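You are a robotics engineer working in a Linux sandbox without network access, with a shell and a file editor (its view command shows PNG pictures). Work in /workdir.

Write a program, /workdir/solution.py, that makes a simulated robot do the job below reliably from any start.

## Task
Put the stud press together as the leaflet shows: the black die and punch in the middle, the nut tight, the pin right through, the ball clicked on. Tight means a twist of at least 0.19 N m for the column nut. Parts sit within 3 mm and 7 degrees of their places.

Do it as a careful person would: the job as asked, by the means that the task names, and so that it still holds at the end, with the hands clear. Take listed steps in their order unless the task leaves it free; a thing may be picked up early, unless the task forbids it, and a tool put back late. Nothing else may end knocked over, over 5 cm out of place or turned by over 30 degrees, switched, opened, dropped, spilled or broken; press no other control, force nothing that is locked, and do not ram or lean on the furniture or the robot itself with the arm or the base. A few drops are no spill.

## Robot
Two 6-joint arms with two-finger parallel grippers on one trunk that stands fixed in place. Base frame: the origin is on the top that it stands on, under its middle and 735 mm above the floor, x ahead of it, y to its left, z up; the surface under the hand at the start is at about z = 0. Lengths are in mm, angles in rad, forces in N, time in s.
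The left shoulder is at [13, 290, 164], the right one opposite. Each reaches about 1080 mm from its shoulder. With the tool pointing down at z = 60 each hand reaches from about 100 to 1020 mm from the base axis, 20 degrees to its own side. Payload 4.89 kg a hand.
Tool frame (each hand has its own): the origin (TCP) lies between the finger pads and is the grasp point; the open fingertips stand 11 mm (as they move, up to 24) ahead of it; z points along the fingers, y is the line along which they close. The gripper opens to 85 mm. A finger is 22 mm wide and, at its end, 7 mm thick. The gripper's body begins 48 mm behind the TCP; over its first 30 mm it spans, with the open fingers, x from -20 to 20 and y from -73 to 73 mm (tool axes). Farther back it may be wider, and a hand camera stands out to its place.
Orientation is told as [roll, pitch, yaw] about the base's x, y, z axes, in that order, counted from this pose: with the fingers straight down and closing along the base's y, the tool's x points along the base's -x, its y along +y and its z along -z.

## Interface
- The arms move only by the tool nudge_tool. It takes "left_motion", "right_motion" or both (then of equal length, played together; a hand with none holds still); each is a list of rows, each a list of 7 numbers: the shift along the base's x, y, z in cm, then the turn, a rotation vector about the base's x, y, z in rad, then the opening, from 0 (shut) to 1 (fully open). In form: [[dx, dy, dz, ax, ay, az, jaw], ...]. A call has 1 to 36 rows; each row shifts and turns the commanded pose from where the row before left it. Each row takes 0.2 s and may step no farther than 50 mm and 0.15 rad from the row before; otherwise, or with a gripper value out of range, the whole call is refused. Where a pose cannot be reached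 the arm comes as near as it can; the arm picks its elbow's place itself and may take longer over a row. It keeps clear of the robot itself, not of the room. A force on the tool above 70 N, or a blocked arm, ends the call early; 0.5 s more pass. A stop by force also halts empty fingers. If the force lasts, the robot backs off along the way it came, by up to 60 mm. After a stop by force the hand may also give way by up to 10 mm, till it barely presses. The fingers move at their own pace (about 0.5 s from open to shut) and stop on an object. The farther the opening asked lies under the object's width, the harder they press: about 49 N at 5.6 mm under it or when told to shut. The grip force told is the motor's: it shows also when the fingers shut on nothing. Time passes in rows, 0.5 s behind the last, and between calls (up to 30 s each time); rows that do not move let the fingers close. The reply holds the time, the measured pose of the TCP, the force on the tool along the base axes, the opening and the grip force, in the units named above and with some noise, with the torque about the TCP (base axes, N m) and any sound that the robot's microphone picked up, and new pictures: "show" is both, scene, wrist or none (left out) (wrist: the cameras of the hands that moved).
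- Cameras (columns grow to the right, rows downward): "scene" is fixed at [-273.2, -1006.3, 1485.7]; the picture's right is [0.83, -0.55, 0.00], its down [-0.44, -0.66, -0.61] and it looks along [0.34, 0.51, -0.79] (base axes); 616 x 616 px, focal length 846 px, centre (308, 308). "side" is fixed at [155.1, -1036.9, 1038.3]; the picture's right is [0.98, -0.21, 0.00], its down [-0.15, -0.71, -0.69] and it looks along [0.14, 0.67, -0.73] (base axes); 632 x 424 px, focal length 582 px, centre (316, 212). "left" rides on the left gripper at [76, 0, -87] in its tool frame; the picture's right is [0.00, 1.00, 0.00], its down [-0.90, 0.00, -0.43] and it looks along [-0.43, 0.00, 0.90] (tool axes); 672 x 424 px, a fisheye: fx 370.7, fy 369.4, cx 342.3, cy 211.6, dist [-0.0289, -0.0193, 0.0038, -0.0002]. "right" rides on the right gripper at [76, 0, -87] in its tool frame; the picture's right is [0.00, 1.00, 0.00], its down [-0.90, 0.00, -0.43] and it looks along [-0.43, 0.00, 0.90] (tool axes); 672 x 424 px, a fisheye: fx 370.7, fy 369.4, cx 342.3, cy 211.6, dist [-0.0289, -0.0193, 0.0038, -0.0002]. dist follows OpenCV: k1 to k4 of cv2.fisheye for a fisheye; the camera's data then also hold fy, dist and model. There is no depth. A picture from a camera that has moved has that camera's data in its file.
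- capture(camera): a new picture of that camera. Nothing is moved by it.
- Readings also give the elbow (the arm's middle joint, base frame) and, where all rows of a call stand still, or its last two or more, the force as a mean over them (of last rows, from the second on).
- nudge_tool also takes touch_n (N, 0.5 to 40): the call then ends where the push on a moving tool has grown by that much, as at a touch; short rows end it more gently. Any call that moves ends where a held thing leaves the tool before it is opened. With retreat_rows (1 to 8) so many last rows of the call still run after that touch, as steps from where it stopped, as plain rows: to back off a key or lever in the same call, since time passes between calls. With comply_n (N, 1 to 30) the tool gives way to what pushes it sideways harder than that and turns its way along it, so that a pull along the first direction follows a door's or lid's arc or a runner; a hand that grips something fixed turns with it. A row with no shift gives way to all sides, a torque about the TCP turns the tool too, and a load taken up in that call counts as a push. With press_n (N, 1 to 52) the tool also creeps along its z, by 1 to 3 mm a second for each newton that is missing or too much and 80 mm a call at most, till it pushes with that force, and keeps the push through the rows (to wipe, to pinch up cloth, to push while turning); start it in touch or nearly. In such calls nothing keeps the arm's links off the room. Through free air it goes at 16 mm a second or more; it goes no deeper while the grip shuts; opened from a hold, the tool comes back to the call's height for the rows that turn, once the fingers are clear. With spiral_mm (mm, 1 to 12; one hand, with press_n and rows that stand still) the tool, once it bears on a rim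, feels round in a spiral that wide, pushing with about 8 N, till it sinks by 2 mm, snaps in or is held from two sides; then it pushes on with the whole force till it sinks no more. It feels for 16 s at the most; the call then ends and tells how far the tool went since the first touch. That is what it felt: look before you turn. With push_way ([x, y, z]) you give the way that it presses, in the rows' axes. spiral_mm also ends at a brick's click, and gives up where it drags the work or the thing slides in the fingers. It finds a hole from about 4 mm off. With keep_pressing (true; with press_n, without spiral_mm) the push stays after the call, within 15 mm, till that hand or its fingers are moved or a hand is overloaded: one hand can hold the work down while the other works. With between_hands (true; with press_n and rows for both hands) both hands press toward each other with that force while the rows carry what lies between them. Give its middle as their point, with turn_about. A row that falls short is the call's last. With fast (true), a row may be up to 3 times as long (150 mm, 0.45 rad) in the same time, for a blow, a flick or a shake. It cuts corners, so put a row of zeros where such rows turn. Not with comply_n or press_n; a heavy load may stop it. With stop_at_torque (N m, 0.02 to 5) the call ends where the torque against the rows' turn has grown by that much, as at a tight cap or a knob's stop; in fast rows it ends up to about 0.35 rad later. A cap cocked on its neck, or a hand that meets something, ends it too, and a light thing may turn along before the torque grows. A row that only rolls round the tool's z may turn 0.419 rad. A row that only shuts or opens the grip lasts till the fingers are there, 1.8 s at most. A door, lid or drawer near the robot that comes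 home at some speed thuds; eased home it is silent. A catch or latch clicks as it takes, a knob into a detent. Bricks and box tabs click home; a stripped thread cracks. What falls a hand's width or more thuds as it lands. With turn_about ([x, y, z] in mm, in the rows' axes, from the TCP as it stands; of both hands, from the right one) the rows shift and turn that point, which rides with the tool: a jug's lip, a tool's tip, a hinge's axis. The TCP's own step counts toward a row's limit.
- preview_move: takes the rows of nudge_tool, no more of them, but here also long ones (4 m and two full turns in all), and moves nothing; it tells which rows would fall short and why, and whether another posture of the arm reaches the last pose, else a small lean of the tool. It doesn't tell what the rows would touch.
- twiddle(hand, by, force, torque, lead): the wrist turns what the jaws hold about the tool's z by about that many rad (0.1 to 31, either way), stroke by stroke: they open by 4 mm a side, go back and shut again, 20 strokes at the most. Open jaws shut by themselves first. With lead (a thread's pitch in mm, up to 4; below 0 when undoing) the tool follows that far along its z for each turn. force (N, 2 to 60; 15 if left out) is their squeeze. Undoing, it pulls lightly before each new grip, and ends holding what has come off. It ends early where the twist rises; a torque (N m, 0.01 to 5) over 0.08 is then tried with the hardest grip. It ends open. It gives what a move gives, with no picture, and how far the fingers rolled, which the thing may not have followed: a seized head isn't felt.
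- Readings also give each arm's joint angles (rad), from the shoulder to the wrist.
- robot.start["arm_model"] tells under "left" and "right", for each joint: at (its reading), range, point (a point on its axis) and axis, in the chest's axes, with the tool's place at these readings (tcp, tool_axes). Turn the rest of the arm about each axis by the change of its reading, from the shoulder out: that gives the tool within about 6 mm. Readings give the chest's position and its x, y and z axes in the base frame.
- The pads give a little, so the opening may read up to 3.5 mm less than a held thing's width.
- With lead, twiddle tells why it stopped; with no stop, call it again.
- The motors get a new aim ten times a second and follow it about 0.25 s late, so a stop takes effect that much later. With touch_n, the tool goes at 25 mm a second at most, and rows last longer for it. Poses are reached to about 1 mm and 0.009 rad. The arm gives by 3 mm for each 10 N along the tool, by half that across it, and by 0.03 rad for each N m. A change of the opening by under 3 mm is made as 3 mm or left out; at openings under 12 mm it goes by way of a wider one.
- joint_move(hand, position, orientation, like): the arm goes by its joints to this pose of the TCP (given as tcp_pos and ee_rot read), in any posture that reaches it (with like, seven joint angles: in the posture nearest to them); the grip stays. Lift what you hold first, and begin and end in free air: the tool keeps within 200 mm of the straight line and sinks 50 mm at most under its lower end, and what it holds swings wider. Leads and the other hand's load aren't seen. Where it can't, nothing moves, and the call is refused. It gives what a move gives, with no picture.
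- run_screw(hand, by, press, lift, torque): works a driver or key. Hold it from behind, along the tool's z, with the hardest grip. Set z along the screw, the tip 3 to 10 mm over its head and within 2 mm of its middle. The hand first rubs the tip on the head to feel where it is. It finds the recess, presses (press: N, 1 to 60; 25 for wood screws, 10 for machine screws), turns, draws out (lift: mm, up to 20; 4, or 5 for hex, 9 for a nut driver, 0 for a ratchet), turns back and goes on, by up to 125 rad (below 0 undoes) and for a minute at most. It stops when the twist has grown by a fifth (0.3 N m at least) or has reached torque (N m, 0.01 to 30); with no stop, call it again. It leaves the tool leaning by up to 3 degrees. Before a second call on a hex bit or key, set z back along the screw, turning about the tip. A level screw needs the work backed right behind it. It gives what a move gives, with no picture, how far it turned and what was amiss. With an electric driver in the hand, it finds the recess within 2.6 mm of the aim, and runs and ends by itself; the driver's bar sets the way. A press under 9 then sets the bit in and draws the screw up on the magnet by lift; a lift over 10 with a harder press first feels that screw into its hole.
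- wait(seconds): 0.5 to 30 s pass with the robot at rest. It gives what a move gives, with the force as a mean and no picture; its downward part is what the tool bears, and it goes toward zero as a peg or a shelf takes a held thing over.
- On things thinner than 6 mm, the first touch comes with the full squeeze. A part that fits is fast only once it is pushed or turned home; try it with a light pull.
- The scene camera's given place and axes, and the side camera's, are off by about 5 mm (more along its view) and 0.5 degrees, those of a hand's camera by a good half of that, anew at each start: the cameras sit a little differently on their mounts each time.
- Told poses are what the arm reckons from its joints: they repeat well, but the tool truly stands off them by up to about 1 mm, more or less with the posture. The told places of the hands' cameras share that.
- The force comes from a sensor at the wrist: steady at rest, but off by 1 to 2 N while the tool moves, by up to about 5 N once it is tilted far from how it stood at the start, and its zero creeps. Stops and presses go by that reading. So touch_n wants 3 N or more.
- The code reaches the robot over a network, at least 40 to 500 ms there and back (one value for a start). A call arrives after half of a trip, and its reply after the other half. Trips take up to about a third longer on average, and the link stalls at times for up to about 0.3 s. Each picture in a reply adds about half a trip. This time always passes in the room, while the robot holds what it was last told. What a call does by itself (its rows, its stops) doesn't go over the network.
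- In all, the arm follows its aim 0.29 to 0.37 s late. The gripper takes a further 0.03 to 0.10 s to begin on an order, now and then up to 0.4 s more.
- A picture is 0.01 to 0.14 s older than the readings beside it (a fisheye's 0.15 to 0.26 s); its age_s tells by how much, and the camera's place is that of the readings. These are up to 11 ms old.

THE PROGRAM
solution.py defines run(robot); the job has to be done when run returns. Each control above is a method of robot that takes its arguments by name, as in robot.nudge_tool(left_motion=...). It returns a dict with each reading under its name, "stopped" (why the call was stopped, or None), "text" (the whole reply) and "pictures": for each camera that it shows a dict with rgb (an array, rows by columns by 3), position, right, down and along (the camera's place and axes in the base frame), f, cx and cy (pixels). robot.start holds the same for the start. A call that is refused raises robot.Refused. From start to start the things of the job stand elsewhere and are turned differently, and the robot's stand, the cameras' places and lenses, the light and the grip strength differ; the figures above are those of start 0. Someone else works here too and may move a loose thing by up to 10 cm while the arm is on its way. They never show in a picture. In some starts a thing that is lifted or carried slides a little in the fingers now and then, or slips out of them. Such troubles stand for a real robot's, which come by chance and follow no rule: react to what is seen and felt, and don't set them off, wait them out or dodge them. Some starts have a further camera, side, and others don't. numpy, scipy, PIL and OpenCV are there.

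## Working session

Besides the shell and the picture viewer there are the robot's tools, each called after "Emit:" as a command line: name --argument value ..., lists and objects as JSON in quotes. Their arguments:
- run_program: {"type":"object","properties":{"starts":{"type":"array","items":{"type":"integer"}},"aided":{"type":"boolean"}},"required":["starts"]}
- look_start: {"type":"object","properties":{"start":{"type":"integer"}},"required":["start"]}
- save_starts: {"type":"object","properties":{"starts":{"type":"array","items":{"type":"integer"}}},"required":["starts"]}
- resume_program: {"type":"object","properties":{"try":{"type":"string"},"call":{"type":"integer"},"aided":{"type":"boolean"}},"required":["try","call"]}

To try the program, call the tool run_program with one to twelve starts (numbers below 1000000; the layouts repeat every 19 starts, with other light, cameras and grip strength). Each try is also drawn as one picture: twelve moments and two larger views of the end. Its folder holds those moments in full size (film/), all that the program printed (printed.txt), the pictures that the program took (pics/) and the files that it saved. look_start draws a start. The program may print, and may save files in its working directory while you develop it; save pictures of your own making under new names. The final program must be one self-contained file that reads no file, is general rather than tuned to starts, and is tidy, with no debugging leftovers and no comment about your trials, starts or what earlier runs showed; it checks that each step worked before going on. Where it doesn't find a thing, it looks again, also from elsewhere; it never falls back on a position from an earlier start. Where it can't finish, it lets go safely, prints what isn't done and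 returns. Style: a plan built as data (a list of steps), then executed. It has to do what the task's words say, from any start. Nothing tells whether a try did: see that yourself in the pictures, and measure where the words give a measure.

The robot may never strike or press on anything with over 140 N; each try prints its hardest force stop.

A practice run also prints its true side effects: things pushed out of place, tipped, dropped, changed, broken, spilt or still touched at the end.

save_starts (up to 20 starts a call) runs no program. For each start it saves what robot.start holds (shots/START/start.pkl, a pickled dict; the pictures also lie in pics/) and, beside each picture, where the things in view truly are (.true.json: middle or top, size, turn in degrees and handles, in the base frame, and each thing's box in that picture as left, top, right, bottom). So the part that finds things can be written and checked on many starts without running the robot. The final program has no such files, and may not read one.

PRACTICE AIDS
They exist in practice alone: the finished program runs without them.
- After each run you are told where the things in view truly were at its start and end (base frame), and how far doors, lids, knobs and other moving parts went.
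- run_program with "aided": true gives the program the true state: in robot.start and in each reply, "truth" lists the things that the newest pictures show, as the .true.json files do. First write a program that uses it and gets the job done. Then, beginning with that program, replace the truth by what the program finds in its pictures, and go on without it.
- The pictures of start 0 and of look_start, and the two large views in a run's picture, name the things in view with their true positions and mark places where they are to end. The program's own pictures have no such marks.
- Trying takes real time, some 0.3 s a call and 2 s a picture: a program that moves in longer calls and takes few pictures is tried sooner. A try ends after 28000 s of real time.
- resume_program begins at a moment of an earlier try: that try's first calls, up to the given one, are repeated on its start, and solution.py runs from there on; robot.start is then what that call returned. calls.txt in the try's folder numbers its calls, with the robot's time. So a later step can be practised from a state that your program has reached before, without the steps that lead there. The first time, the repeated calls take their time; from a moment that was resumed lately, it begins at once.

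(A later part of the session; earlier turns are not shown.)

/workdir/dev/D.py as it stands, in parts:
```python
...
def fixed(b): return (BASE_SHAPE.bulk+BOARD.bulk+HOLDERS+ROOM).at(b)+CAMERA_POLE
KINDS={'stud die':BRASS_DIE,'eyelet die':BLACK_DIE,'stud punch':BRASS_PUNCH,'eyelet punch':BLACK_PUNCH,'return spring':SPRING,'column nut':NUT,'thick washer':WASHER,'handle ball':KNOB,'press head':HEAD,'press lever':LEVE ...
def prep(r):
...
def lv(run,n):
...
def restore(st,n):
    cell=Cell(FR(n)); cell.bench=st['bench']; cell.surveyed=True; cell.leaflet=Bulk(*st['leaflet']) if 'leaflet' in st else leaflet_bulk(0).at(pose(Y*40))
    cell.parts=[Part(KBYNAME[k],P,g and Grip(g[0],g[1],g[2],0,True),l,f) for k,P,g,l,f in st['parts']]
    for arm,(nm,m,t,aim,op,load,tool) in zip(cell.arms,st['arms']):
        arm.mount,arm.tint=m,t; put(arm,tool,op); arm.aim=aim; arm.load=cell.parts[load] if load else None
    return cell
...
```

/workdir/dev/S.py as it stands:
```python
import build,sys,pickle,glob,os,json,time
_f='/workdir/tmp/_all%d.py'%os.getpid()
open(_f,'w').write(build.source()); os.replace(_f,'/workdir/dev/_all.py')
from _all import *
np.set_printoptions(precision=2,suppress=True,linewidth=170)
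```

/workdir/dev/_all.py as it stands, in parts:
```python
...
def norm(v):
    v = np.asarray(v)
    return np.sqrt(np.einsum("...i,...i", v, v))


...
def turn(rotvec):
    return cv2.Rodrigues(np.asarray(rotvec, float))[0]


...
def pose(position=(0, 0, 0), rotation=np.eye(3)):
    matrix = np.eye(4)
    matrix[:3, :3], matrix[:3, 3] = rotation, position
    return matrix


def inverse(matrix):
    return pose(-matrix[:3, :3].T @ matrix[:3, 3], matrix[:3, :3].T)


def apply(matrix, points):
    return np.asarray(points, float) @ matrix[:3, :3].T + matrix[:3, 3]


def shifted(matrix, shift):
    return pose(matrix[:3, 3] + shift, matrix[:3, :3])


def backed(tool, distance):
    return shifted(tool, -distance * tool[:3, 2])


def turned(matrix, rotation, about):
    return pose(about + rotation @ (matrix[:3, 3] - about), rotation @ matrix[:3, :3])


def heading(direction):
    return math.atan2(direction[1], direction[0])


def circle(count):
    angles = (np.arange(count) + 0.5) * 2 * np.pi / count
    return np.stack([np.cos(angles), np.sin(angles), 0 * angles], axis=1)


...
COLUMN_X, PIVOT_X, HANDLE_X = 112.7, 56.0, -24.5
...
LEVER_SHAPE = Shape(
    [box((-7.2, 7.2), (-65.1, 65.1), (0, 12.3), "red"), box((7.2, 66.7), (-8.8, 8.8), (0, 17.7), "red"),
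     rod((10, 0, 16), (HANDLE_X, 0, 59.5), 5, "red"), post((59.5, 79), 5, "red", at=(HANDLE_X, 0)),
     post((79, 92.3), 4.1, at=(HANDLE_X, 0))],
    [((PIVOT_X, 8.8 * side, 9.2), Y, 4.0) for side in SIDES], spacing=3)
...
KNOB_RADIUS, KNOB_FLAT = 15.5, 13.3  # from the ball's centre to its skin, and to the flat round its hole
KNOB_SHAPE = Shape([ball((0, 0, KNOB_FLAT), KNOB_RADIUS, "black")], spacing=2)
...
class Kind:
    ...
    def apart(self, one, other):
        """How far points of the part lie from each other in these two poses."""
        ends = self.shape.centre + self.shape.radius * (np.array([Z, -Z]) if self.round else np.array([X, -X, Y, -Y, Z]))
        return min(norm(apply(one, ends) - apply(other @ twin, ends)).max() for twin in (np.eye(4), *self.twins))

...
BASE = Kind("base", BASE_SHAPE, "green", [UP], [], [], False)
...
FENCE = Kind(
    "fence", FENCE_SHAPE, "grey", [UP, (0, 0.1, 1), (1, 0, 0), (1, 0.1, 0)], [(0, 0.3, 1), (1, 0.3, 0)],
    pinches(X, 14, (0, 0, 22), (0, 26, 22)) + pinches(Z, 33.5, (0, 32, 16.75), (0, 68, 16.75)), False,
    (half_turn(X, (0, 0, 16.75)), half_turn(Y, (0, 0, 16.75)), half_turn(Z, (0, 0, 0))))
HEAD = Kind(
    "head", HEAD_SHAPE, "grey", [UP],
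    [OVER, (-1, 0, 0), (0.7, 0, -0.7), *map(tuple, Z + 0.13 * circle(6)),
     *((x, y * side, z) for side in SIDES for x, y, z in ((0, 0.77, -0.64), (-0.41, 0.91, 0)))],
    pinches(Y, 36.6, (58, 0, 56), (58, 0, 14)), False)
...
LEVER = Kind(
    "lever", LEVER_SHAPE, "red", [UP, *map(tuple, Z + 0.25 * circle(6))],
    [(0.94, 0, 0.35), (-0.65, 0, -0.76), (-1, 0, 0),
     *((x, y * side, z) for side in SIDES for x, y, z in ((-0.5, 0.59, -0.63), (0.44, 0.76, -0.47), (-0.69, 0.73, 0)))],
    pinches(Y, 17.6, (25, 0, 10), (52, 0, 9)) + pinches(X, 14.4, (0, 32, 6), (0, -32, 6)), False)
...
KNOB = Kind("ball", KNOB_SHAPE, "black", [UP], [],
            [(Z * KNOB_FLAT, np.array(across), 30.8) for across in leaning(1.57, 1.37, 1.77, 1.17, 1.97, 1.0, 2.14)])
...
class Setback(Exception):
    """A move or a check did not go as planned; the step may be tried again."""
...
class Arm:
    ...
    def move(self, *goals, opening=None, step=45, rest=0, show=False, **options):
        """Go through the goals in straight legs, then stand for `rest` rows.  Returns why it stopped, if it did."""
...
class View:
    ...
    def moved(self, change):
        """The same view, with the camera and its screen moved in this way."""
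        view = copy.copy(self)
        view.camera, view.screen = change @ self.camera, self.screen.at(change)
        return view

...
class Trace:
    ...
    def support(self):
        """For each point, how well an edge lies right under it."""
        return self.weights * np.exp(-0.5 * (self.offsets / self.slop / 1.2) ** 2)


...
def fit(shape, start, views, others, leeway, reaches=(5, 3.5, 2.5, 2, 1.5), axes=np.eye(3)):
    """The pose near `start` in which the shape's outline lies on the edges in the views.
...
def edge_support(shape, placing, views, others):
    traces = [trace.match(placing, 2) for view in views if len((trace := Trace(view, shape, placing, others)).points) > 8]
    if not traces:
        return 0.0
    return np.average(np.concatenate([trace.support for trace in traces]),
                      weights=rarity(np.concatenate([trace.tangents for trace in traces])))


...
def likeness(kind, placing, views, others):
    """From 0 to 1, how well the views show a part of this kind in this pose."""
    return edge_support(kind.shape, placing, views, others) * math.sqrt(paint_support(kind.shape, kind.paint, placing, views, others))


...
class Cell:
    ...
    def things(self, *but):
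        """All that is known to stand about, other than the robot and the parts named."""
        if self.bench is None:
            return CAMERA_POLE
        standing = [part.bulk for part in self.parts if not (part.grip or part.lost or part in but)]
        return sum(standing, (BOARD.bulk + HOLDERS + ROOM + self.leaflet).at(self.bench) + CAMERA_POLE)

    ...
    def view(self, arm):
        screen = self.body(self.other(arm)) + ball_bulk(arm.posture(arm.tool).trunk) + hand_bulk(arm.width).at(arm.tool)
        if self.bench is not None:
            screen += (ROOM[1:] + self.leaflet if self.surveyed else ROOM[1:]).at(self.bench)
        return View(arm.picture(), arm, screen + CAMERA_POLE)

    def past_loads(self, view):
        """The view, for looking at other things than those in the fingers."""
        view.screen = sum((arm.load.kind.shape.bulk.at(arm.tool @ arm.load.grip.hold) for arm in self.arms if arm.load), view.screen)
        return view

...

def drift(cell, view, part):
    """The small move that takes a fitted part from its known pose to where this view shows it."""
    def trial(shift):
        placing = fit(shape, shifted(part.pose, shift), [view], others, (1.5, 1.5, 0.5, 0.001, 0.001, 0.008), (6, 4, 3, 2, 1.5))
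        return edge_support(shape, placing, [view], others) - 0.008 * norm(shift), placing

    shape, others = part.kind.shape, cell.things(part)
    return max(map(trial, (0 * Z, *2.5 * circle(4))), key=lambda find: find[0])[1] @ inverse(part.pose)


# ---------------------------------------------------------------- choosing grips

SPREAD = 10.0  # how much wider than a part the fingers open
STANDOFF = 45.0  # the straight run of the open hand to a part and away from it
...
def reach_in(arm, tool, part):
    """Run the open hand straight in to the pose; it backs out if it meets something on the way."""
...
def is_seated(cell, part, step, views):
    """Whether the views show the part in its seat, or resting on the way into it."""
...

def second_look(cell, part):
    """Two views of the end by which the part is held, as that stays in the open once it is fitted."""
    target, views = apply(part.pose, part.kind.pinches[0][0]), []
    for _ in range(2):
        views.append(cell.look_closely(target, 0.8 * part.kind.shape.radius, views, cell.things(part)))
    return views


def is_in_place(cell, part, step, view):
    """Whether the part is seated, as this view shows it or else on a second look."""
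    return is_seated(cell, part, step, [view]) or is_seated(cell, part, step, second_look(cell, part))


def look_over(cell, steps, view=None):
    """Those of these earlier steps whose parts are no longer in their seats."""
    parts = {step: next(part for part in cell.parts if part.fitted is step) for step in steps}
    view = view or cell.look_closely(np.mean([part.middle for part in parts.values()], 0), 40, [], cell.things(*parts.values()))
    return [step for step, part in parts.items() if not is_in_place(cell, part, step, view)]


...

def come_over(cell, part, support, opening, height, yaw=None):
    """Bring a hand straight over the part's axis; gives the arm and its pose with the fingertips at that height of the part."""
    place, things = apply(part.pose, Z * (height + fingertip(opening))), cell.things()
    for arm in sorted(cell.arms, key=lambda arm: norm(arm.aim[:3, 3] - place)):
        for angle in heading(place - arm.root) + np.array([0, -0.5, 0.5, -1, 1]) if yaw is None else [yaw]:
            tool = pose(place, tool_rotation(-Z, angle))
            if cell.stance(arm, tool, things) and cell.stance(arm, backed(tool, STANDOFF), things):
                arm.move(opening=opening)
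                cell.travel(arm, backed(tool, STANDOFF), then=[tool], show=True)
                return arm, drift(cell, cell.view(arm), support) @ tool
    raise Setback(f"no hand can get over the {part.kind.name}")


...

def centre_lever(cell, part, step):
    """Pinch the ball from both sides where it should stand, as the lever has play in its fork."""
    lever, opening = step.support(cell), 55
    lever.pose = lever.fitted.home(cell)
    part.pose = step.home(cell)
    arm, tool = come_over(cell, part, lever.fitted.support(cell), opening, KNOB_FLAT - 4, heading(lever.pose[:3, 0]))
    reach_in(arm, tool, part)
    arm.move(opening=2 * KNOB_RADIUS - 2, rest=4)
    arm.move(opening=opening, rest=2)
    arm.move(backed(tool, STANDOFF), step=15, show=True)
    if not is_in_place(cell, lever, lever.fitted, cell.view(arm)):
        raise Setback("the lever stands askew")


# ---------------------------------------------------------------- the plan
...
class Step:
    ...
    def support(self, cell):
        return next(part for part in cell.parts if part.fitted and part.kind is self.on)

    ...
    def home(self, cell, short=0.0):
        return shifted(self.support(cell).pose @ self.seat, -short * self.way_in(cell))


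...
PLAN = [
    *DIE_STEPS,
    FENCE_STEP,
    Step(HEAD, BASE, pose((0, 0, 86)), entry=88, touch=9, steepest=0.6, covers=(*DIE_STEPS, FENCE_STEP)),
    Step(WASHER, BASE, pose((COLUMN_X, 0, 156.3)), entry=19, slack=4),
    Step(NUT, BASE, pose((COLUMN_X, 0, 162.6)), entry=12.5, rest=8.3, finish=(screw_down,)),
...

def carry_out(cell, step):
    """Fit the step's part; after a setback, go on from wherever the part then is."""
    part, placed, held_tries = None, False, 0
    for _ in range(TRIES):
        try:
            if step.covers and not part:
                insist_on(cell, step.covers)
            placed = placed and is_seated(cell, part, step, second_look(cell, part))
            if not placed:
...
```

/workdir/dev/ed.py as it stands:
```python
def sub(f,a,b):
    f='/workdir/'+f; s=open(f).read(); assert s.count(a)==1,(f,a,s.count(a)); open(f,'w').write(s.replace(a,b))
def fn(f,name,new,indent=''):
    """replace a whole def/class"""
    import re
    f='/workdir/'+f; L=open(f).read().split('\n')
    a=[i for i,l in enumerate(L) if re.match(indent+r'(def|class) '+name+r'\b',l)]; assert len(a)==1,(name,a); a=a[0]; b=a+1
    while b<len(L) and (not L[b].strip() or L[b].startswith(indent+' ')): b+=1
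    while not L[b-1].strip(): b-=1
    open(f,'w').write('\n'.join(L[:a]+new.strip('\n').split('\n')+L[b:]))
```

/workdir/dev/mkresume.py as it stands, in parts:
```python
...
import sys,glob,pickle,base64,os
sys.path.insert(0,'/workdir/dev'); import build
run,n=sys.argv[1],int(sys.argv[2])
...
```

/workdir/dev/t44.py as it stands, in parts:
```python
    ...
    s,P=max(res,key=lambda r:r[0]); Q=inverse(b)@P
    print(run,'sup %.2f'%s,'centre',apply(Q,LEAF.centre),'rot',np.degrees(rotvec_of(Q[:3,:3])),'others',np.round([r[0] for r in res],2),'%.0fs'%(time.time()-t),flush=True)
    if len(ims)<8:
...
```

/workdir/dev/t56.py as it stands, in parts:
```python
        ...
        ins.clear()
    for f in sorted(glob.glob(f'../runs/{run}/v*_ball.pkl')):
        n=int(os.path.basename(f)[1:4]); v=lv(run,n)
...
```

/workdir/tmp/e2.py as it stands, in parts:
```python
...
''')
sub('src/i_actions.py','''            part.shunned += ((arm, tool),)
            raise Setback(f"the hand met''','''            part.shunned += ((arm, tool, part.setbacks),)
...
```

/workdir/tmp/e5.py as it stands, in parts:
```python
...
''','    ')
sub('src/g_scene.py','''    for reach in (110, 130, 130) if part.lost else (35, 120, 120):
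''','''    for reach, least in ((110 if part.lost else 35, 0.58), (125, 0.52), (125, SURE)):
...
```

View /workdir/tmp/o.png

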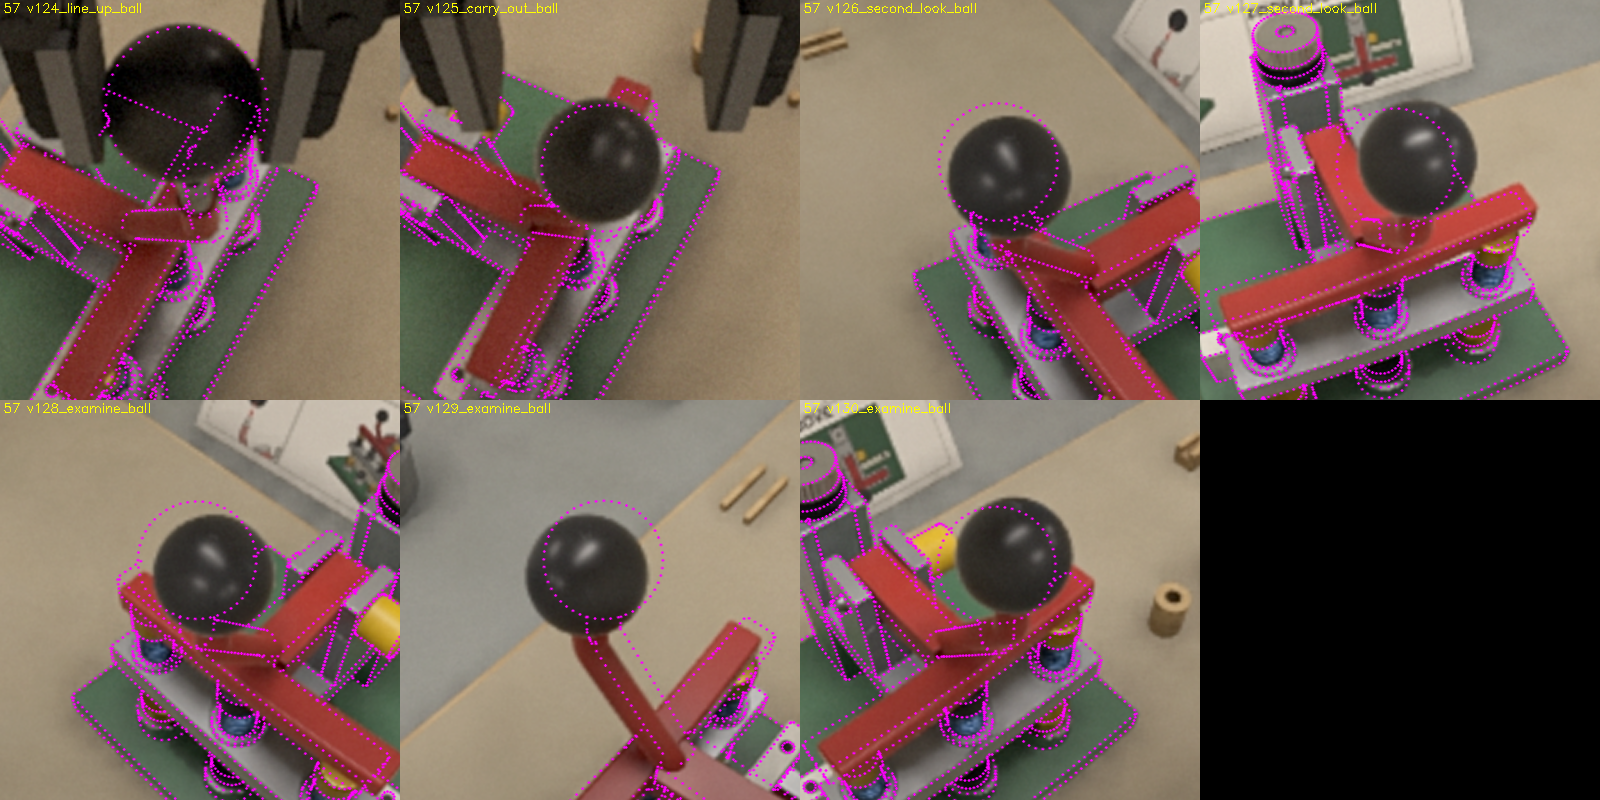

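```bash
cd /workdir && python3 - <<'E'
import sys; sys.path.insert(0,'/workdir/dev')
from ed import *
fn('src/g_scene.py','drift','''def drift(cell, view, part):
    """The small move that takes a fitted part from its known pose to where this view shows it."""
    def trial(start):
        placing = fit(shape, start, [view], others, (1.5, 1.5, 0.5, 0.001, 0.001, 0.008), (6, 4, 3, 2, 1.5))
        return edge_support(shape, placing, [view], others) - 0.008 * norm(apply(start - part.pose, shape.centre)), placing

    shape, others = part.kind.shape, cell.things(part)
    starts = [shifted(part.pose, shift) for shift in (0 * Z, *2.5 * circle(4))]
    if part.kind is LEVER:  # it has play in its fork
        starts += [turned(part.pose, turn(Z * swing), apply(part.pose, X * PIVOT_X)) for swing in (-0.06, -0.03, 0.03, 0.06)]
    return max(map(trial, starts), key=lambda find: find[0])[1] @ inverse(part.pose)
''',0)
E
cat > dev/t80.py <<'E'
from D import *
import _all
runs=sys.argv[1:]
for run in runs:
    n=int(run.split('start')[1])
    fs=sorted(glob.glob(f'../runs/{run}/v*_ball.pkl'))
    for f in fs:
        b=os.path.basename(f)
        if not any(w in b for w in ('line_up','carry_out','second_look','come_over','look_over')): continue
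        v=lv(run,int(b[1:4])); cell=restore(v.state,n)
        lever=[p for p in cell.parts if p.kind is LEVER][0]
        if v.load: v=cell.past_loads(v)
        ch=drift(cell,v,lever); P=ch@lever.pose
        t={x['name']:x for x in v.truth or []}
        tb=t.get('handle ball'); tl=t.get('press lever')
        knob=apply(P,(HANDLE_X,0,79+KNOB_FLAT))
        print(run[4:],b[:22].ljust(22),'yaw %5.1f'%math.degrees(heading(P[:3,0])),'true',tl and round(tl['yaw']+90,1),'knob',knob.round(1),tb and tb['centre'],'sup %.2f'%edge_support(LEVER_SHAPE,P,[v],cell.things(lever)))
E
cd dev && python3 t80.py 031_start57 031_start58 031_start59 031_start60 031_start61 031_start62 031_start63 031_start64 031_start65 031_start66
```

```text
start57 v124_line_up_ball.pkl  yaw  -0.2 true 1.0 knob [320.9 -59.2 230.5] [321.0, -63.0, 264.0] sup 0.72
start57 v125_carry_out_ball.pk yaw   0.5 true 3.0 knob [320.4 -63.  230.7] [322.0, -65.0, 233.0] sup 0.48
start57 v126_second_look_ball. yaw  -0.1 true 3.0 knob [318.2 -62.6 230.5] [322.0, -65.0, 233.0] sup 0.46
start57 v127_second_look_ball. yaw   0.8 true 3.0 knob [319.9 -63.4 230.7] [322.0, -65.0, 233.0] sup 0.58
start58 v118_line_up_ball.pkl  yaw  -0.6 true -1.0 knob [319.6  44.3 230.8] [322.0, 40.0, 267.0] sup 0.68
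start58 v119_carry_out_ball.pk yaw  -1.0 true -1.0 knob [319.6  45.  230.9] [321.0, 44.0, 233.0] sup 0.69
start58 v120_come_over_ball.pk yaw  -1.1 true -1.0 knob [319.5  45.2 231. ] [321.0, 44.0, 233.0] sup 0.75
start58 v121_come_over_ball.pk yaw  -0.7 true -1.0 knob [320.3  43.3 231. ] [321.0, 43.0, 232.0] sup 0.67
start58 v122_carry_out_ball.pk yaw  -1.0 true -1.0 knob [320.1  43.7 230.9] [321.0, 43.0, 232.0] sup 0.66
start58 v123_look_over_ball.pk yaw  -0.9 true -1.0 knob [320.2  44.2 230.4] [321.0, 43.0, 232.0] sup 0.75
start59 v119_line_up_ball.pkl  yaw   0.1 true 0.0 knob [270.9  -9.2 230.7] [273.0, -10.0, 265.0] sup 0.71
start59 v120_carry_out_ball.pk yaw   0.5 true 2.0 knob [271.3 -11.6 230.6] [271.0, -13.0, 233.0] sup 0.62
start59 v121_come_over_ball.pk yaw   0.7 true 2.0 knob [269.9 -12.  230.7] [271.0, -13.0, 233.0] sup 0.62
start59 v122_come_over_ball.pk yaw   1.0 true 2.0 knob [271.9 -10.3 230.6] [272.0, -13.0, 232.0] sup 0.48
start59 v123_carry_out_ball.pk yaw   0.5 true 0.0 knob [271.  -11.4 231. ] [272.0, -10.0, 232.0] sup 0.68
start59 v124_look_over_ball.pk yaw   0.3 true 0.0 knob [270.4  -9.4 230.9] [272.0, -10.0, 232.0] sup 0.79
start59 v125_second_look_ball. yaw   0.4 true 0.0 knob [270.4  -9.9 231. ] [272.0, -10.0, 232.0] sup 0.75
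start59 v126_second_look_ball. yaw   0.3 true 0.0 knob [270.8 -10.  230.6] [272.0, -10.0, 232.0] sup 0.79
start60 v121_line_up_ball.pkl  yaw  -0.4 true 0.0 knob [321.4 -57.2 230.4] [321.0, -60.0, 268.0] sup 0.79
start60 v122_carry_out_ball.pk yaw  -0.7 true 0.0 knob [321.4 -56.7 230.5] [321.0, -58.0, 233.0] sup 0.77
start60 v123_come_over_ball.pk yaw  -0.7 true 0.0 knob [321.6 -56.8 230.7] [321.0, -58.0, 233.0] sup 0.74
start60 v124_come_over_ball.pk yaw  -0.5 true 0.0 knob [322.1 -60.4 230.6] [321.0, -59.0, 231.0] sup 0.62
start60 v125_carry_out_ball.pk yaw  -0.8 true -1.0 knob [322.  -57.9 230.7] [322.0, -58.0, 232.0] sup 0.80
start60 v126_look_over_ball.pk yaw  -0.4 true -1.0 knob [321.5 -59.7 230.3] [322.0, -58.0, 232.0] sup 0.79
start61 v115_line_up_ball.pkl  yaw  -0.1 true 0.0 knob [321.6  -7.4 230.6] [318.0, -8.0, 267.0] sup 0.76
start61 v116_carry_out_ball.pk yaw  -0.0 true 0.0 knob [320.9  -8.4 230.7] [321.0, -8.0, 233.0] sup 0.77
start61 v117_come_over_ball.pk yaw  -0.1 true 0.0 knob [321.4  -8.3 231. ] [321.0, -8.0, 233.0] sup 0.74
start61 v118_come_over_ball.pk yaw   0.2 true 0.0 knob [321.9  -9.4 231.1] [321.0, -9.0, 231.0] sup 0.64
start61 v119_carry_out_ball.pk yaw  -0.1 true -1.0 knob [321.8  -8.6 231.1] [321.0, -8.0, 232.0] sup 0.70
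start61 v120_look_over_ball.pk yaw  -0.4 true -1.0 knob [319.9  -8.9 230.9] [321.0, -8.0, 232.0] sup 0.81
start61 v121_second_look_ball. yaw  -0.2 true -1.0 knob [320.1  -9.6 231.2] [321.0, -8.0, 232.0] sup 0.73
start61 v122_second_look_ball. yaw  -0.4 true -1.0 knob [320.6  -9.8 230.6] [321.0, -8.0, 232.0] sup 0.76
start62 v124_line_up_ball.pkl  yaw   0.2 true 0.0 knob [321.4 -61.3 231.2] [320.0, -61.0, 267.0] sup 0.73
start62 v125_carry_out_ball.pk yaw   0.5 true 0.0 knob [321.  -61.5 231.2] [321.0, -60.0, 233.0] sup 0.75
start62 v126_come_over_ball.pk yaw   0.2 true 0.0 knob [321.5 -61.3 231.2] [321.0, -60.0, 233.0] sup 0.71
start62 v127_come_over_ball.pk yaw  -0.1 true 0.0 knob [322.2 -59.8 231.4] [322.0, -59.0, 232.0] sup 0.78
start62 v128_carry_out_ball.pk yaw   0.4 true 1.0 knob [322.  -60.8 231.3] [322.0, -60.0, 232.0] sup 0.75
start62 v129_look_over_ball.pk yaw   0.5 true 1.0 knob [322.1 -61.2 230.8] [322.0, -60.0, 232.0] sup 0.75
start63 v125_line_up_ball.pkl  yaw   0.1 true 0.0 knob [320.4 -59.  230.5] [319.0, -56.0, 265.0] sup 0.76
start63 v126_carry_out_ball.pk yaw   0.1 true 0.0 knob [320.3 -58.9 230.8] [322.0, -59.0, 233.0] sup 0.80
start63 v127_come_over_ball.pk yaw  -0.1 true 0.0 knob [320.7 -58.3 230.8] [322.0, -59.0, 233.0] sup 0.71
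start63 v128_come_over_ball.pk yaw   0.0 true 0.0 knob [320.2 -58.9 230.8] [322.0, -59.0, 232.0] sup 0.72
start63 v129_carry_out_ball.pk yaw   0.4 true 0.0 knob [320.3 -60.1 230.7] [322.0, -60.0, 232.0] sup 0.67
start63 v130_look_over_ball.pk yaw   0.7 true 0.0 knob [320.2 -58.5 230.6] [322.0, -60.0, 232.0] sup 0.78
start64 v126_line_up_ball.pkl  yaw   0.0 true 0.0 knob [270.6  -9.  231. ] [271.0, -12.0, 267.0] sup 0.75
start64 v127_carry_out_ball.pk yaw  -0.1 true 0.0 knob [270.5  -9.  231. ] [271.0, -11.0, 233.0] sup 0.76
start64 v128_come_over_ball.pk yaw   0.0 true 0.0 knob [270.8  -9.1 231. ] [271.0, -11.0, 233.0] sup 0.75
start64 v129_come_over_ball.pk yaw   0.3 true 0.0 knob [271.  -11.  230.9] [272.0, -12.0, 232.0] sup 0.80
start64 v130_carry_out_ball.pk yaw  -0.7 true -1.0 knob [271.   -9.3 231. ] [272.0, -9.0, 232.0] sup 0.64
start64 v131_look_over_ball.pk yaw  -0.8 true -1.0 knob [272.1  -9.7 230.6] [272.0, -9.0, 232.0] sup 0.83
start65 v130_line_up_ball.pkl  yaw  -0.1 true 0.0 knob [319.4  -9.7 231. ] [321.0, -9.0, 266.0] sup 0.73
start65 v131_carry_out_ball.pk yaw  -0.0 true 0.0 knob [319.7  -9.6 231. ] [321.0, -10.0, 233.0] sup 0.71
start65 v132_come_over_ball.pk yaw  -0.2 true 0.0 knob [319.6  -9.2 231.1] [321.0, -10.0, 233.0] sup 0.74
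start65 v133_come_over_ball.pk yaw  -0.2 true 0.0 knob [320.3  -7.8 231. ] [322.0, -9.0, 231.0] sup 0.74
start65 v134_carry_out_ball.pk yaw  -0.1 true 0.0 knob [320.   -7.8 231.1] [322.0, -9.0, 232.0] sup 0.73
start65 v135_look_over_ball.pk yaw  -0.1 true 0.0 knob [320.5  -8.4 230.8] [322.0, -9.0, 232.0] sup 0.74
start66 v120_line_up_ball.pkl  yaw   0.3 true 0.0 knob [321.6  41.  230.7] [323.0, 40.0, 265.0] sup 0.68
start66 v121_carry_out_ball.pk yaw   0.1 true -1.0 knob [322.4  42.1 230.6] [321.0, 42.0, 233.0] sup 0.71
start66 v122_come_over_ball.pk yaw   0.0 true -1.0 knob [321.8  41.6 231. ] [321.0, 42.0, 233.0] sup 0.73
start66 v123_come_over_ball.pk yaw  -0.5 true -1.0 knob [321.7  42.7 230.8] [322.0, 42.0, 231.0] sup 0.74
start66 v124_carry_out_ball.pk yaw   0.4 true 0.0 knob [321.5  41.2 230.9] [322.0, 40.0, 232.0] sup 0.77
start66 v125_look_over_ball.pk yaw   0.1 true 0.0 knob [320.6  40.5 230.3] [322.0, 40.0, 232.0] sup 0.78
start66 v126_second_look_ball. yaw   0.1 true 0.0 knob [320.8  40.5 230.5] [322.0, 40.0, 232.0] sup 0.80
start66 v127_second_look_ball. yaw   0.2 true 0.0 knob [321.7  40.  230.6] [322.0, 40.0, 232.0] sup 0.79Traceback (most recent call last):
  File "<stdin>", line 3, in <module>
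  File "/workdir/dev/ed.py", line 7, in fn
    a=[i for i,l in enumerate(L) if re.match(indent+r'(def|class) '+name+r'\b',l)]; assert len(a)==1,(name,a); a=a[0]; b=a+1
                                             ~~~~~~^~~~~~~~~~~~~~~~
TypeError: unsupported operand type(s) for +: 'int' and 'str'
```

```bash
cd /workdir && python3 - <<'E'
import sys; sys.path.insert(0,'/workdir/dev')
from ed import *
fn('src/g_scene.py','drift','''def drift(cell, view, part):
    """The small move that takes a fitted part from its known pose to where this view shows it."""
    def trial(start):
        placing = fit(shape, start, [view], others, (1.5, 1.5, 0.5, 0.001, 0.001, 0.008), (6, 4, 3, 2, 1.5))
        return edge_support(shape, placing, [view], others) - 0.008 * norm(apply(start - part.pose, shape.centre)), placing

    shape, others = part.kind.shape, cell.things(part)
    starts = [shifted(part.pose, shift) for shift in (0 * Z, *2.5 * circle(4))]
    if part.kind is LEVER:  # it has play in its fork
        starts += [turned(part.pose, turn(Z * swing), apply(part.pose, X * PIVOT_X)) for swing in (-0.06, -0.03, 0.03, 0.06)]
    return max(map(trial, starts), key=lambda find: find[0])[1] @ inverse(part.pose)
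''')
E
cd dev && python3 t80.py 031_start57 031_start58 031_start59 031_start60 031_start62 031_start64; grep -n "truly, at the end" -A22 ../runs/031_start58/*.txt | head -40; ls ../runs/031_start58 | grep -v '^v\|^state'
```

```text
start57 v124_line_up_ball.pkl  yaw  -0.2 true 1.0 knob [320.9 -59.2 230.5] [321.0, -63.0, 264.0] sup 0.72
start57 v125_carry_out_ball.pk yaw   3.3 true 3.0 knob [321.9 -64.9 230.9] [322.0, -65.0, 233.0] sup 0.67
start57 v126_second_look_ball. yaw   3.4 true 3.0 knob [320.6 -65.8 230.6] [322.0, -65.0, 233.0] sup 0.68
start57 v127_second_look_ball. yaw   3.0 true 3.0 knob [320.4 -65.1 230.7] [322.0, -65.0, 233.0] sup 0.77
start58 v118_line_up_ball.pkl  yaw  -0.6 true -1.0 knob [319.6  44.3 230.8] [322.0, 40.0, 267.0] sup 0.68
start58 v119_carry_out_ball.pk yaw  -1.0 true -1.0 knob [319.6  45.  230.9] [321.0, 44.0, 233.0] sup 0.69
start58 v120_come_over_ball.pk yaw  -1.1 true -1.0 knob [319.5  45.2 231. ] [321.0, 44.0, 233.0] sup 0.75
start58 v121_come_over_ball.pk yaw  -0.7 true -1.0 knob [320.3  43.3 231. ] [321.0, 43.0, 232.0] sup 0.67
start58 v122_carry_out_ball.pk yaw  -1.0 true -1.0 knob [320.1  43.7 230.9] [321.0, 43.0, 232.0] sup 0.66
start58 v123_look_over_ball.pk yaw  -0.9 true -1.0 knob [320.2  44.2 230.4] [321.0, 43.0, 232.0] sup 0.75
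start59 v119_line_up_ball.pkl  yaw   0.1 true 0.0 knob [270.9  -9.2 230.7] [273.0, -10.0, 265.0] sup 0.71
start59 v120_carry_out_ball.pk yaw   2.1 true 2.0 knob [270.7 -13.1 230.8] [271.0, -13.0, 233.0] sup 0.71
start59 v121_come_over_ball.pk yaw   2.0 true 2.0 knob [270.3 -12.9 230.9] [271.0, -13.0, 233.0] sup 0.68
start59 v122_come_over_ball.pk yaw   3.1 true 2.0 knob [270.9 -13.9 231. ] [272.0, -13.0, 232.0] sup 0.69
start59 v123_carry_out_ball.pk yaw   0.5 true 0.0 knob [271.  -11.4 231. ] [272.0, -10.0, 232.0] sup 0.68
start59 v124_look_over_ball.pk yaw   0.3 true 0.0 knob [270.4  -9.4 230.9] [272.0, -10.0, 232.0] sup 0.79
start59 v125_second_look_ball. yaw   0.4 true 0.0 knob [270.4  -9.9 231. ] [272.0, -10.0, 232.0] sup 0.75
start59 v126_second_look_ball. yaw   0.3 true 0.0 knob [270.8 -10.  230.6] [272.0, -10.0, 232.0] sup 0.79
start60 v121_line_up_ball.pkl  yaw  -0.4 true 0.0 knob [321.4 -57.2 230.4] [321.0, -60.0, 268.0] sup 0.79
start60 v122_carry_out_ball.pk yaw  -0.7 true 0.0 knob [321.4 -56.7 230.5] [321.0, -58.0, 233.0] sup 0.77
start60 v123_come_over_ball.pk yaw  -0.7 true 0.0 knob [321.6 -56.8 230.7] [321.0, -58.0, 233.0] sup 0.74
start60 v124_come_over_ball.pk yaw  -0.5 true 0.0 knob [322.1 -60.4 230.6] [321.0, -59.0, 231.0] sup 0.62
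start60 v125_carry_out_ball.pk yaw  -0.8 true -1.0 knob [322.  -57.9 230.7] [322.0, -58.0, 232.0] sup 0.80
start60 v126_look_over_ball.pk yaw  -0.4 true -1.0 knob [321.5 -59.7 230.3] [322.0, -58.0, 232.0] sup 0.79
start62 v124_line_up_ball.pkl  yaw   0.2 true 0.0 knob [321.4 -61.3 231.2] [320.0, -61.0, 267.0] sup 0.73
start62 v125_carry_out_ball.pk yaw   0.5 true 0.0 knob [321.  -61.5 231.2] [321.0, -60.0, 233.0] sup 0.75
start62 v126_come_over_ball.pk yaw   0.2 true 0.0 knob [321.5 -61.3 231.2] [321.0, -60.0, 233.0] sup 0.71
start62 v127_come_over_ball.pk yaw  -0.1 true 0.0 knob [322.2 -59.8 231.4] [322.0, -59.0, 232.0] sup 0.78
start62 v128_carry_out_ball.pk yaw   1.0 true 1.0 knob [322.2 -61.1 231.3] [322.0, -60.0, 232.0] sup 0.75
start62 v129_look_over_ball.pk yaw   1.1 true 1.0 knob [322.2 -61.7 230.8] [322.0, -60.0, 232.0] sup 0.78
start64 v126_line_up_ball.pkl  yaw   0.0 true 0.0 knob [270.6  -9.  231. ] [271.0, -12.0, 267.0] sup 0.75
start64 v127_carry_out_ball.pk yaw  -0.1 true 0.0 knob [270.5  -9.  231. ] [271.0, -11.0, 233.0] sup 0.76
start64 v128_come_over_ball.pk yaw   0.0 true 0.0 knob [270.8  -9.1 231. ] [271.0, -11.0, 233.0] sup 0.75
start64 v129_come_over_ball.pk yaw   0.3 true 0.0 knob [271.  -11.  230.9] [272.0, -12.0, 232.0] sup 0.80
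start64 v130_carry_out_ball.pk yaw  -1.2 true -1.0 knob [271.1  -8.8 231. ] [272.0, -9.0, 232.0] sup 0.70
start64 v131_look_over_ball.pk yaw  -0.8 true -1.0 knob [272.1  -9.7 230.6] [272.0, -9.0, 232.0] sup 0.83
calls.txt
film
film.png
log.txt
pics
printed.txt
solution.py
```

```bash
cd /workdir/dev && python3 - <<'E'
from D import *
for run,n in (('031_start58',123),('031_start60',126),('031_start61',120)):
    v=lv(run,n)
    print(run,[(t['name'],t['centre'],t['yaw']) for t in v.truth])
    print([(p[0].name,p[1][:3,3].round(1),round(math.degrees(heading(p[1][:3,0])),2)) for p in v.parts if p[0] in (BASE,HEAD,LEVER,FENCE)], v.bench[:3,3])
E
```

```text
031_start58 [('edge fence', [378.0, 41.0, 46.0], 90.0), ('press head', [404.0, 41.0, 123.0], -91.0), ('thick washer', [459.0, 41.0, 159.0], -127.0), ('stud die', [345.0, 92.0, 44.0], -80.0), ('return spring', [345.0, -11.0, 114.0], -173.0), ('stud punch', [347.0, 94.0, 106.0], -63.0), ('eyelet die', [345.0, 41.0, 44.0], 72.0), ('return spring', [347.0, 94.0, 114.0], -35.0), ('eyelet punch', [346.0, 41.0, 106.0], 16.0), ('stud die', [345.0, -12.0, 44.0], 63.0), ('return spring', [346.0, 42.0, 114.0], 81.0), ('stud punch', [345.0, -11.0, 106.0], 109.0), ('press lever', [363.0, 42.0, 185.0], -91.0), ('pivot pin', [401.0, 34.0, 147.0], 8.0), ('column nut', [458.0, 40.0, 170.0], 14.0), ('handle ball', [321.0, 43.0, 232.0], 135.0)]
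[('base', array([344.2,  41.6,   0.4]), 0.02), ('fence', array([377.3,  41. ,  28.9]), -0.06), ('lever', array([346.3,  41.4, 138.4]), -0.37), ('head', array([346.3,  41.4,  86.4]), -0.37)] [345.11  40.91   0.45]
031_start60 [('edge fence', [378.0, -60.0, 46.0], 90.0), ('press head', [404.0, -60.0, 123.0], -90.0), ('thick washer', [459.0, -60.0, 159.0], -138.0), ('stud die', [345.0, -112.0, 44.0], 136.0), ('return spring', [346.0, -8.0, 114.0], -146.0), ('stud punch', [346.0, -8.0, 106.0], -59.0), ('eyelet die', [346.0, -60.0, 44.0], 129.0), ('return spring', [345.0, -111.0, 114.0], -158.0), ('eyelet punch', [346.0, -59.0, 106.0], -156.0), ('stud die', [345.0, -8.0, 44.0], 84.0), ('return spring', [345.0, -60.0, 114.0], -158.0), ('stud punch', [346.0, -112.0, 106.0], -80.0), ('press lever', [364.0, -59.0, 185.0], -91.0), ('pivot pin', [402.0, -67.0, 147.0], 7.0), ('column nut', [458.0, -60.0, 170.0], -63.0), ('handle ball', [322.0, -58.0, 232.0], 142.0)]
[('base', array([346.2, -58.5,   0.1]), -0.11), ('fence', array([379.4, -58.7,  28.6]), -0.07), ('lever', array([345.2, -60.9, 138.1]), -0.54), ('head', array([345.2, -60.9,  86.1]), -0.54)] [345.67 -60.26   0.07]
031_start61 [('edge fence', [378.0, -10.0, 46.0], -90.0), ('press head', [404.0, -9.0, 123.0], -91.0), ('thick washer', [459.0, -10.0, 159.0], -135.0), ('stud die', [345.0, 42.0, 44.0], -75.0), ('return spring', [345.0, -61.0, 114.0], -2.0), ('stud punch', [346.0, 44.0, 106.0], -60.0), ('eyelet die', [345.0, -10.0, 44.0], -32.0), ('return spring', [346.0, 44.0, 114.0], -53.0), ('eyelet punch', [346.0, -8.0, 106.0], -97.0), ('stud die', [345.0, -62.0, 44.0], -104.0), ('return spring', [345.0, -8.0, 114.0], -142.0), ('stud punch', [345.0, -61.0, 106.0], -82.0), ('press lever', [363.0, -9.0, 185.0], -91.0), ('pivot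 pin', [401.0, -16.0, 147.0], 7.0), ('column nut', [458.0, -10.0, 170.0], 74.0), ('handle ball', [321.0, -8.0, 232.0], -30.0)]
[('base', array([346.7, -10.1,   0.5]), 0.44), ('lever', array([344.5, -10.2, 138.5]), -0.61), ('fence', array([379.4,  -9.7,  29. ]), 0.5), ('head', array([344.5, -10.2,  86.5]), -0.61)] [345.23 -10.75   0.49]
```

```bash
cd /workdir/dev && cat > t81.py <<'E'
from D import *
import _all
res=[]
for d in sorted(glob.glob('../runs/031_start*')+glob.glob('../runs/023_start*')+glob.glob('../runs/022_start*')):
    run=os.path.basename(d); n=int(run.split('start')[1])
    fs=sorted(glob.glob(f'{d}/v*come_over_ball.pkl'))
    if not fs: continue
    b=os.path.basename(fs[-1]); v=lv(run,int(b[1:4]))
    if v.arm.opening<40: continue
    cell=restore(v.state,n)
    g=lambda k:[p for p in cell.parts if p.kind is k][0]
    t={x['name']:x for x in v.truth or []}
    if 'handle ball' not in t: continue
    tb=np.array(t['handle ball']['centre'])
    ys=[x['centre'][1] for x in v.truth if 'die' in x['name'] or 'fence' in x['name']]
    Y0=min((-60,-10,40,90),key=lambda y:abs(y-cell.bench[1,3]))
    ynom=Y0+np.mean([(y-Y0+26)%52-26 for y in ys]) if ys else Y0
    kn=g(KNOB); o=cell.things(kn,g(LEVER))
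    seen=max((fit(KNOB_SHAPE,shifted(kn.pose,s),[v],o,(2,2,0.01,0,0,0),(7,5,3,2,1.5)) for s in (0*Z,*2.5*circle(4))),key=lambda p:edge_support(KNOB_SHAPE,p,[v],o))
    th=apply(drift(cell,v,g(HEAD))@g(HEAD).pose,(HANDLE_X,0,131))
    tbs=apply(drift(cell,v,g(BASE))@g(BASE).pose,(HANDLE_X,0,217))
    t0=apply(cell.bench,(HANDLE_X,0,217))
    want=ynom-tb[1]
    e=[x[1]-seen[1,3]-want for x in (th,tbs,t0)]
    res.append(e); print(run,v.arm.name,'ynom %.1f'%ynom,'want %.1f'%want,'err head/base/bench',np.round(e,1))
r=np.array(res); print(r.mean(0),r.std(0),abs(r).max(0))
E
python3 t81.py
```

```text
022_start20 left ynom 40.0 want 0.0 err head/base/bench [ 0.  -0.7  0.8]
022_start24 right ynom -59.8 want -0.8 err head/base/bench [ 0.8 -0.2  0.5]
022_start25 left ynom -60.0 want 0.0 err head/base/bench [-0.1 -0.7  0.1]
022_start26 left ynom -9.8 want 0.2 err head/base/bench [-0.9 -0.3  0.5]
022_start27 right ynom -9.8 want -0.8 err head/base/bench [ 0.5 -0.2 -0.9]
022_start28 left ynom 40.0 want -1.0 err head/base/bench [ 0.9 -0.1  0.3]
022_start33 right ynom -9.8 want 0.2 err head/base/bench [ 0.1 -0.4  0. ]
022_start42 left ynom -10.0 want 0.0 err head/base/bench [0.5 0.1 0.5]
022_start48 left ynom -60.0 want 1.0 err head/base/bench [-0.8 -0.4 -1. ]
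023_start30 left ynom -10.2 want 0.8 err head/base/bench [-0.2  0.3  0.5]
023_start32 left ynom 90.0 want 0.0 err head/base/bench [ 0.2 -0.3 -0.6]
023_start34 left ynom 40.0 want 1.0 err head/base/bench [-0.4 -0.5 -1.2]
023_start35 left ynom -9.8 want 0.2 err head/base/bench [-0.1 -0.2  0.2]
023_start36 left ynom -10.0 want 1.0 err head/base/bench [ 0.1 -0.7 -0.9]
023_start37 left ynom -10.0 want 1.0 err head/base/bench [-0.3 -0.3 -0.4]
023_start38 left ynom -59.8 want 0.2 err head/base/bench [ 0.   0.  -0.7]
023_start40 left ynom -9.8 want 1.2 err head/base/bench [-0.2  0.   0.4]
023_start41 left ynom -59.5 want -0.5 err head/base/bench [ 0.2 -0.6  0.2]
031_start58 left ynom 40.5 want -2.5 err head/base/bench [ 1.5 -0.  -0.1]
031_start59 left ynom -10.0 want 3.0 err head/base/bench [0.4 0.3 1.1]
031_start60 left ynom -60.0 want -1.0 err head/base/bench [ 0.7 -0.2 -0.5]
031_start61 left ynom -10.0 want -1.0 err head/base/bench [ 1.9 -0.2 -0.3]
031_start62 right ynom -59.8 want -0.8 err head/base/bench [ 0.1 -0.1  0.7]
031_start63 left ynom -59.8 want -0.8 err head/base/bench [-0.4 -0.7  0.6]
031_start64 left ynom -10.0 want 2.0 err head/base/bench [-0.8 -0.5 -0.7]
031_start65 right ynom -9.8 want -0.8 err head/base/bench [-0.1 -0.4 -1.1]
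031_start66 right ynom 40.0 want -2.0 err head/base/bench [-0.  -0.1 -0.8]
[ 0.13 -0.26 -0.1 ] [0.62 0.29 0.65] [1.85 0.74 1.17]
```

```bash
cd /workdir && python3 - <<'E'
import sys; sys.path.insert(0,'/workdir/dev')
from ed import *
fn('src/i_actions.py','centre_lever','''def centre_lever(cell, part, step):
    """Pinch the ball from both sides where it should stand over the base, as the lever has play in its fork."""
    lever, opening = step.support(cell), 55
    head = lever.fitted.support(cell)
    over_base = replace(step, on=BASE, seat=head.fitted.seat @ lever.fitted.seat @ step.seat, rest=0.0)
    lever.pose, part.pose = lever.fitted.home(cell), over_base.home(cell)
    arm, tool = come_over(cell, part, over_base.support(cell), opening, KNOB_FLAT - 4, heading(part.pose[:3, 0]))
    reach_in(arm, tool, part)
    arm.move(opening=2 * KNOB_RADIUS - 2, rest=4)
    arm.move(opening=opening, rest=2)
    arm.move(backed(tool, STANDOFF), step=15, show=True)
    if not is_in_place(cell, part, over_base, cell.view(arm)):
        raise Setback("the lever stands askew")
''')
E
cd dev && cat > t82.py <<'E'
from D import *
import _all
for d in sorted(glob.glob('../runs/031_start*')+glob.glob('../runs/023_start*')+glob.glob('../runs/022_start*')):
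    run=os.path.basename(d); n=int(run.split('start')[1])
    fs=sorted(glob.glob(f'{d}/v*come_over_ball.pkl'))
    if not fs: continue
    b=os.path.basename(fs[-1]); v=lv(run,int(b[1:4])+1)
    if v.arm.opening<40: continue
    cell=restore(v.state,n)
    g=lambda k:[p for p in cell.parts if p.kind is k][0]
    S={s.kind:s for s in PLAN}
    st=replace(S[KNOB],on=BASE,seat=S[HEAD].seat@S[LEVER].seat@S[KNOB].seat,rest=0.0)
    kn=g(KNOB); r=is_seated(cell,kn,st,[v])
    vv=v.moved(inverse(drift(cell,v,g(BASE)))); o=cell.things(kn)
    P=fit(KNOB_SHAPE,st.home(cell),[vv],o,(1,1,1.5,.02,.02,.02),(7,5,3,2,1.5))
    print(run,v.name,r,(P-st.home(cell))[:3,3].round(1),'apart %.1f like %.2f'%(KNOB.apart(P,st.home(cell)),likeness(KNOB,P,[vv],o)),[t['centre'] for t in v.truth if 'ball' in t['name']])
E
python3 t82.py; cd ..; grep -n '' runs/031_start57/calls.txt | sed -n '296,306p' | cut -c1-150
```

```text
022_start20 v126_carry_out_ball True [-0.2  0.6 -0.4] apart 0.7 like 0.92 [[322.0, 40.0, 232.0]]
022_start24 v121_carry_out_ball True [ 0.1  0.  -0.6] apart 0.6 like 0.93 [[322.0, -60.0, 232.0]]
022_start25 v121_carry_out_ball True [-0.1 -0.7  0.2] apart 0.7 like 0.96 [[322.0, -61.0, 232.0]]
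022_start26 v140_carry_out_ball True [ 0.1 -1.5 -0.8] apart 1.7 like 0.95 [[271.0, -12.0, 232.0]]
022_start27 v132_carry_out_ball True [-0.1  1.2 -0.2] apart 1.2 like 0.93 [[322.0, -9.0, 232.0]]
022_start28 v122_carry_out_ball True [-0.1  0.5 -0.5] apart 0.7 like 0.95 [[322.0, 40.0, 232.0]]
022_start33 v126_carry_out_ball True [ 0.  -1.4 -0.3] apart 1.4 like 0.94 [[322.0, -11.0, 232.0]]
022_start42 v121_carry_out_ball True [-0.2 -0.  -1.1] apart 1.1 like 0.83 [[321.0, -10.0, 232.0]]
022_start48 v123_carry_out_ball True [-0.3  0.1 -0.8] apart 0.9 like 0.97 [[272.0, -60.0, 232.0]]
023_start30 v122_carry_out_ball True [-0.4  0.4 -0.1] apart 0.6 like 0.86 [[322.0, -10.0, 232.0]]
023_start32 v123_carry_out_ball True [-0.2  1.8 -1.1] apart 2.1 like 0.95 [[322.0, 92.0, 232.0]]
023_start34 v124_carry_out_ball True [-0.3  1.2 -1.2] apart 1.7 like 0.96 [[270.0, 41.0, 232.0]]
023_start35 v121_carry_out_ball True [ 0.7  1.2 -1.2] apart 1.8 like 0.96 [[321.0, -9.0, 232.0]]
023_start36 v121_carry_out_ball True [-0.6  0.5 -1.7] apart 1.9 like 0.96 [[322.0, -10.0, 232.0]]
023_start37 v145_carry_out_ball True [ 0.6  0.2 -0.5] apart 0.8 like 0.92 [[322.0, -10.0, 232.0]]
023_start38 v121_carry_out_ball True [-1.1  0.9 -1.8] apart 2.3 like 0.95 [[321.0, -59.0, 232.0]]
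023_start40 v121_carry_out_ball True [ 0.   0.1 -0.4] apart 0.4 like 0.97 [[272.0, -10.0, 232.0]]
023_start41 v130_carry_out_ball True [-0.3  1.4 -0.8] apart 1.7 like 0.95 [[322.0, -59.0, 232.0]]
031_start58 v122_carry_out_ball False [ 0.2  3.  -0.9] apart 3.2 like 0.96 [[321.0, 43.0, 232.0]]
031_start59 v123_carry_out_ball True [ 0.6 -0.1 -0.9] apart 1.1 like 0.91 [[272.0, -10.0, 232.0]]
031_start60 v125_carry_out_ball True [ 0.1  2.2 -0.6] apart 2.2 like 0.96 [[322.0, -58.0, 232.0]]
031_start61 v119_carry_out_ball True [ 0.2  1.9 -0.2] apart 1.9 like 0.96 [[321.0, -8.0, 232.0]]
031_start62 v128_carry_out_ball True [ 0.4 -0.4 -0.3] apart 0.7 like 0.94 [[322.0, -60.0, 232.0]]
031_start63 v129_carry_out_ball True [ 0.5 -0.  -0.7] apart 0.9 like 0.97 [[322.0, -60.0, 232.0]]
031_start64 v130_carry_out_ball True [-0.2  0.9 -0.4] apart 1.0 like 0.95 [[272.0, -9.0, 232.0]]
031_start65 v134_carry_out_ball True [ 0.1  1.  -0.5] apart 1.1 like 0.96 [[322.0, -9.0, 232.0]]
031_start66 v124_carry_out_ball True [ 0.2  0.  -0.4] apart 0.5 like 0.94 [[322.0, 40.0, 232.0]]
296:296 1046.8 s nudge_tool
297:297 1048.0 s nudge_tool
298:298 1049.3 s nudge_tool
299:299 1050.6 s nudge_tool
300:300 1054.1 s nudge_tool
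301:301 1071.7 s nudge_tool
302:302 1074.0 s nudge_tool
303:303 1076.0 s nudge_tool
304:304 1079.5 s nudge_tool
305:305 1083.0 s nudge_tool
306:306 1087.2 s nudge_tool
```

```bash
cd /workdir && python3 dev/mkresume.py 031_start57 125
```

```text
call 303
```

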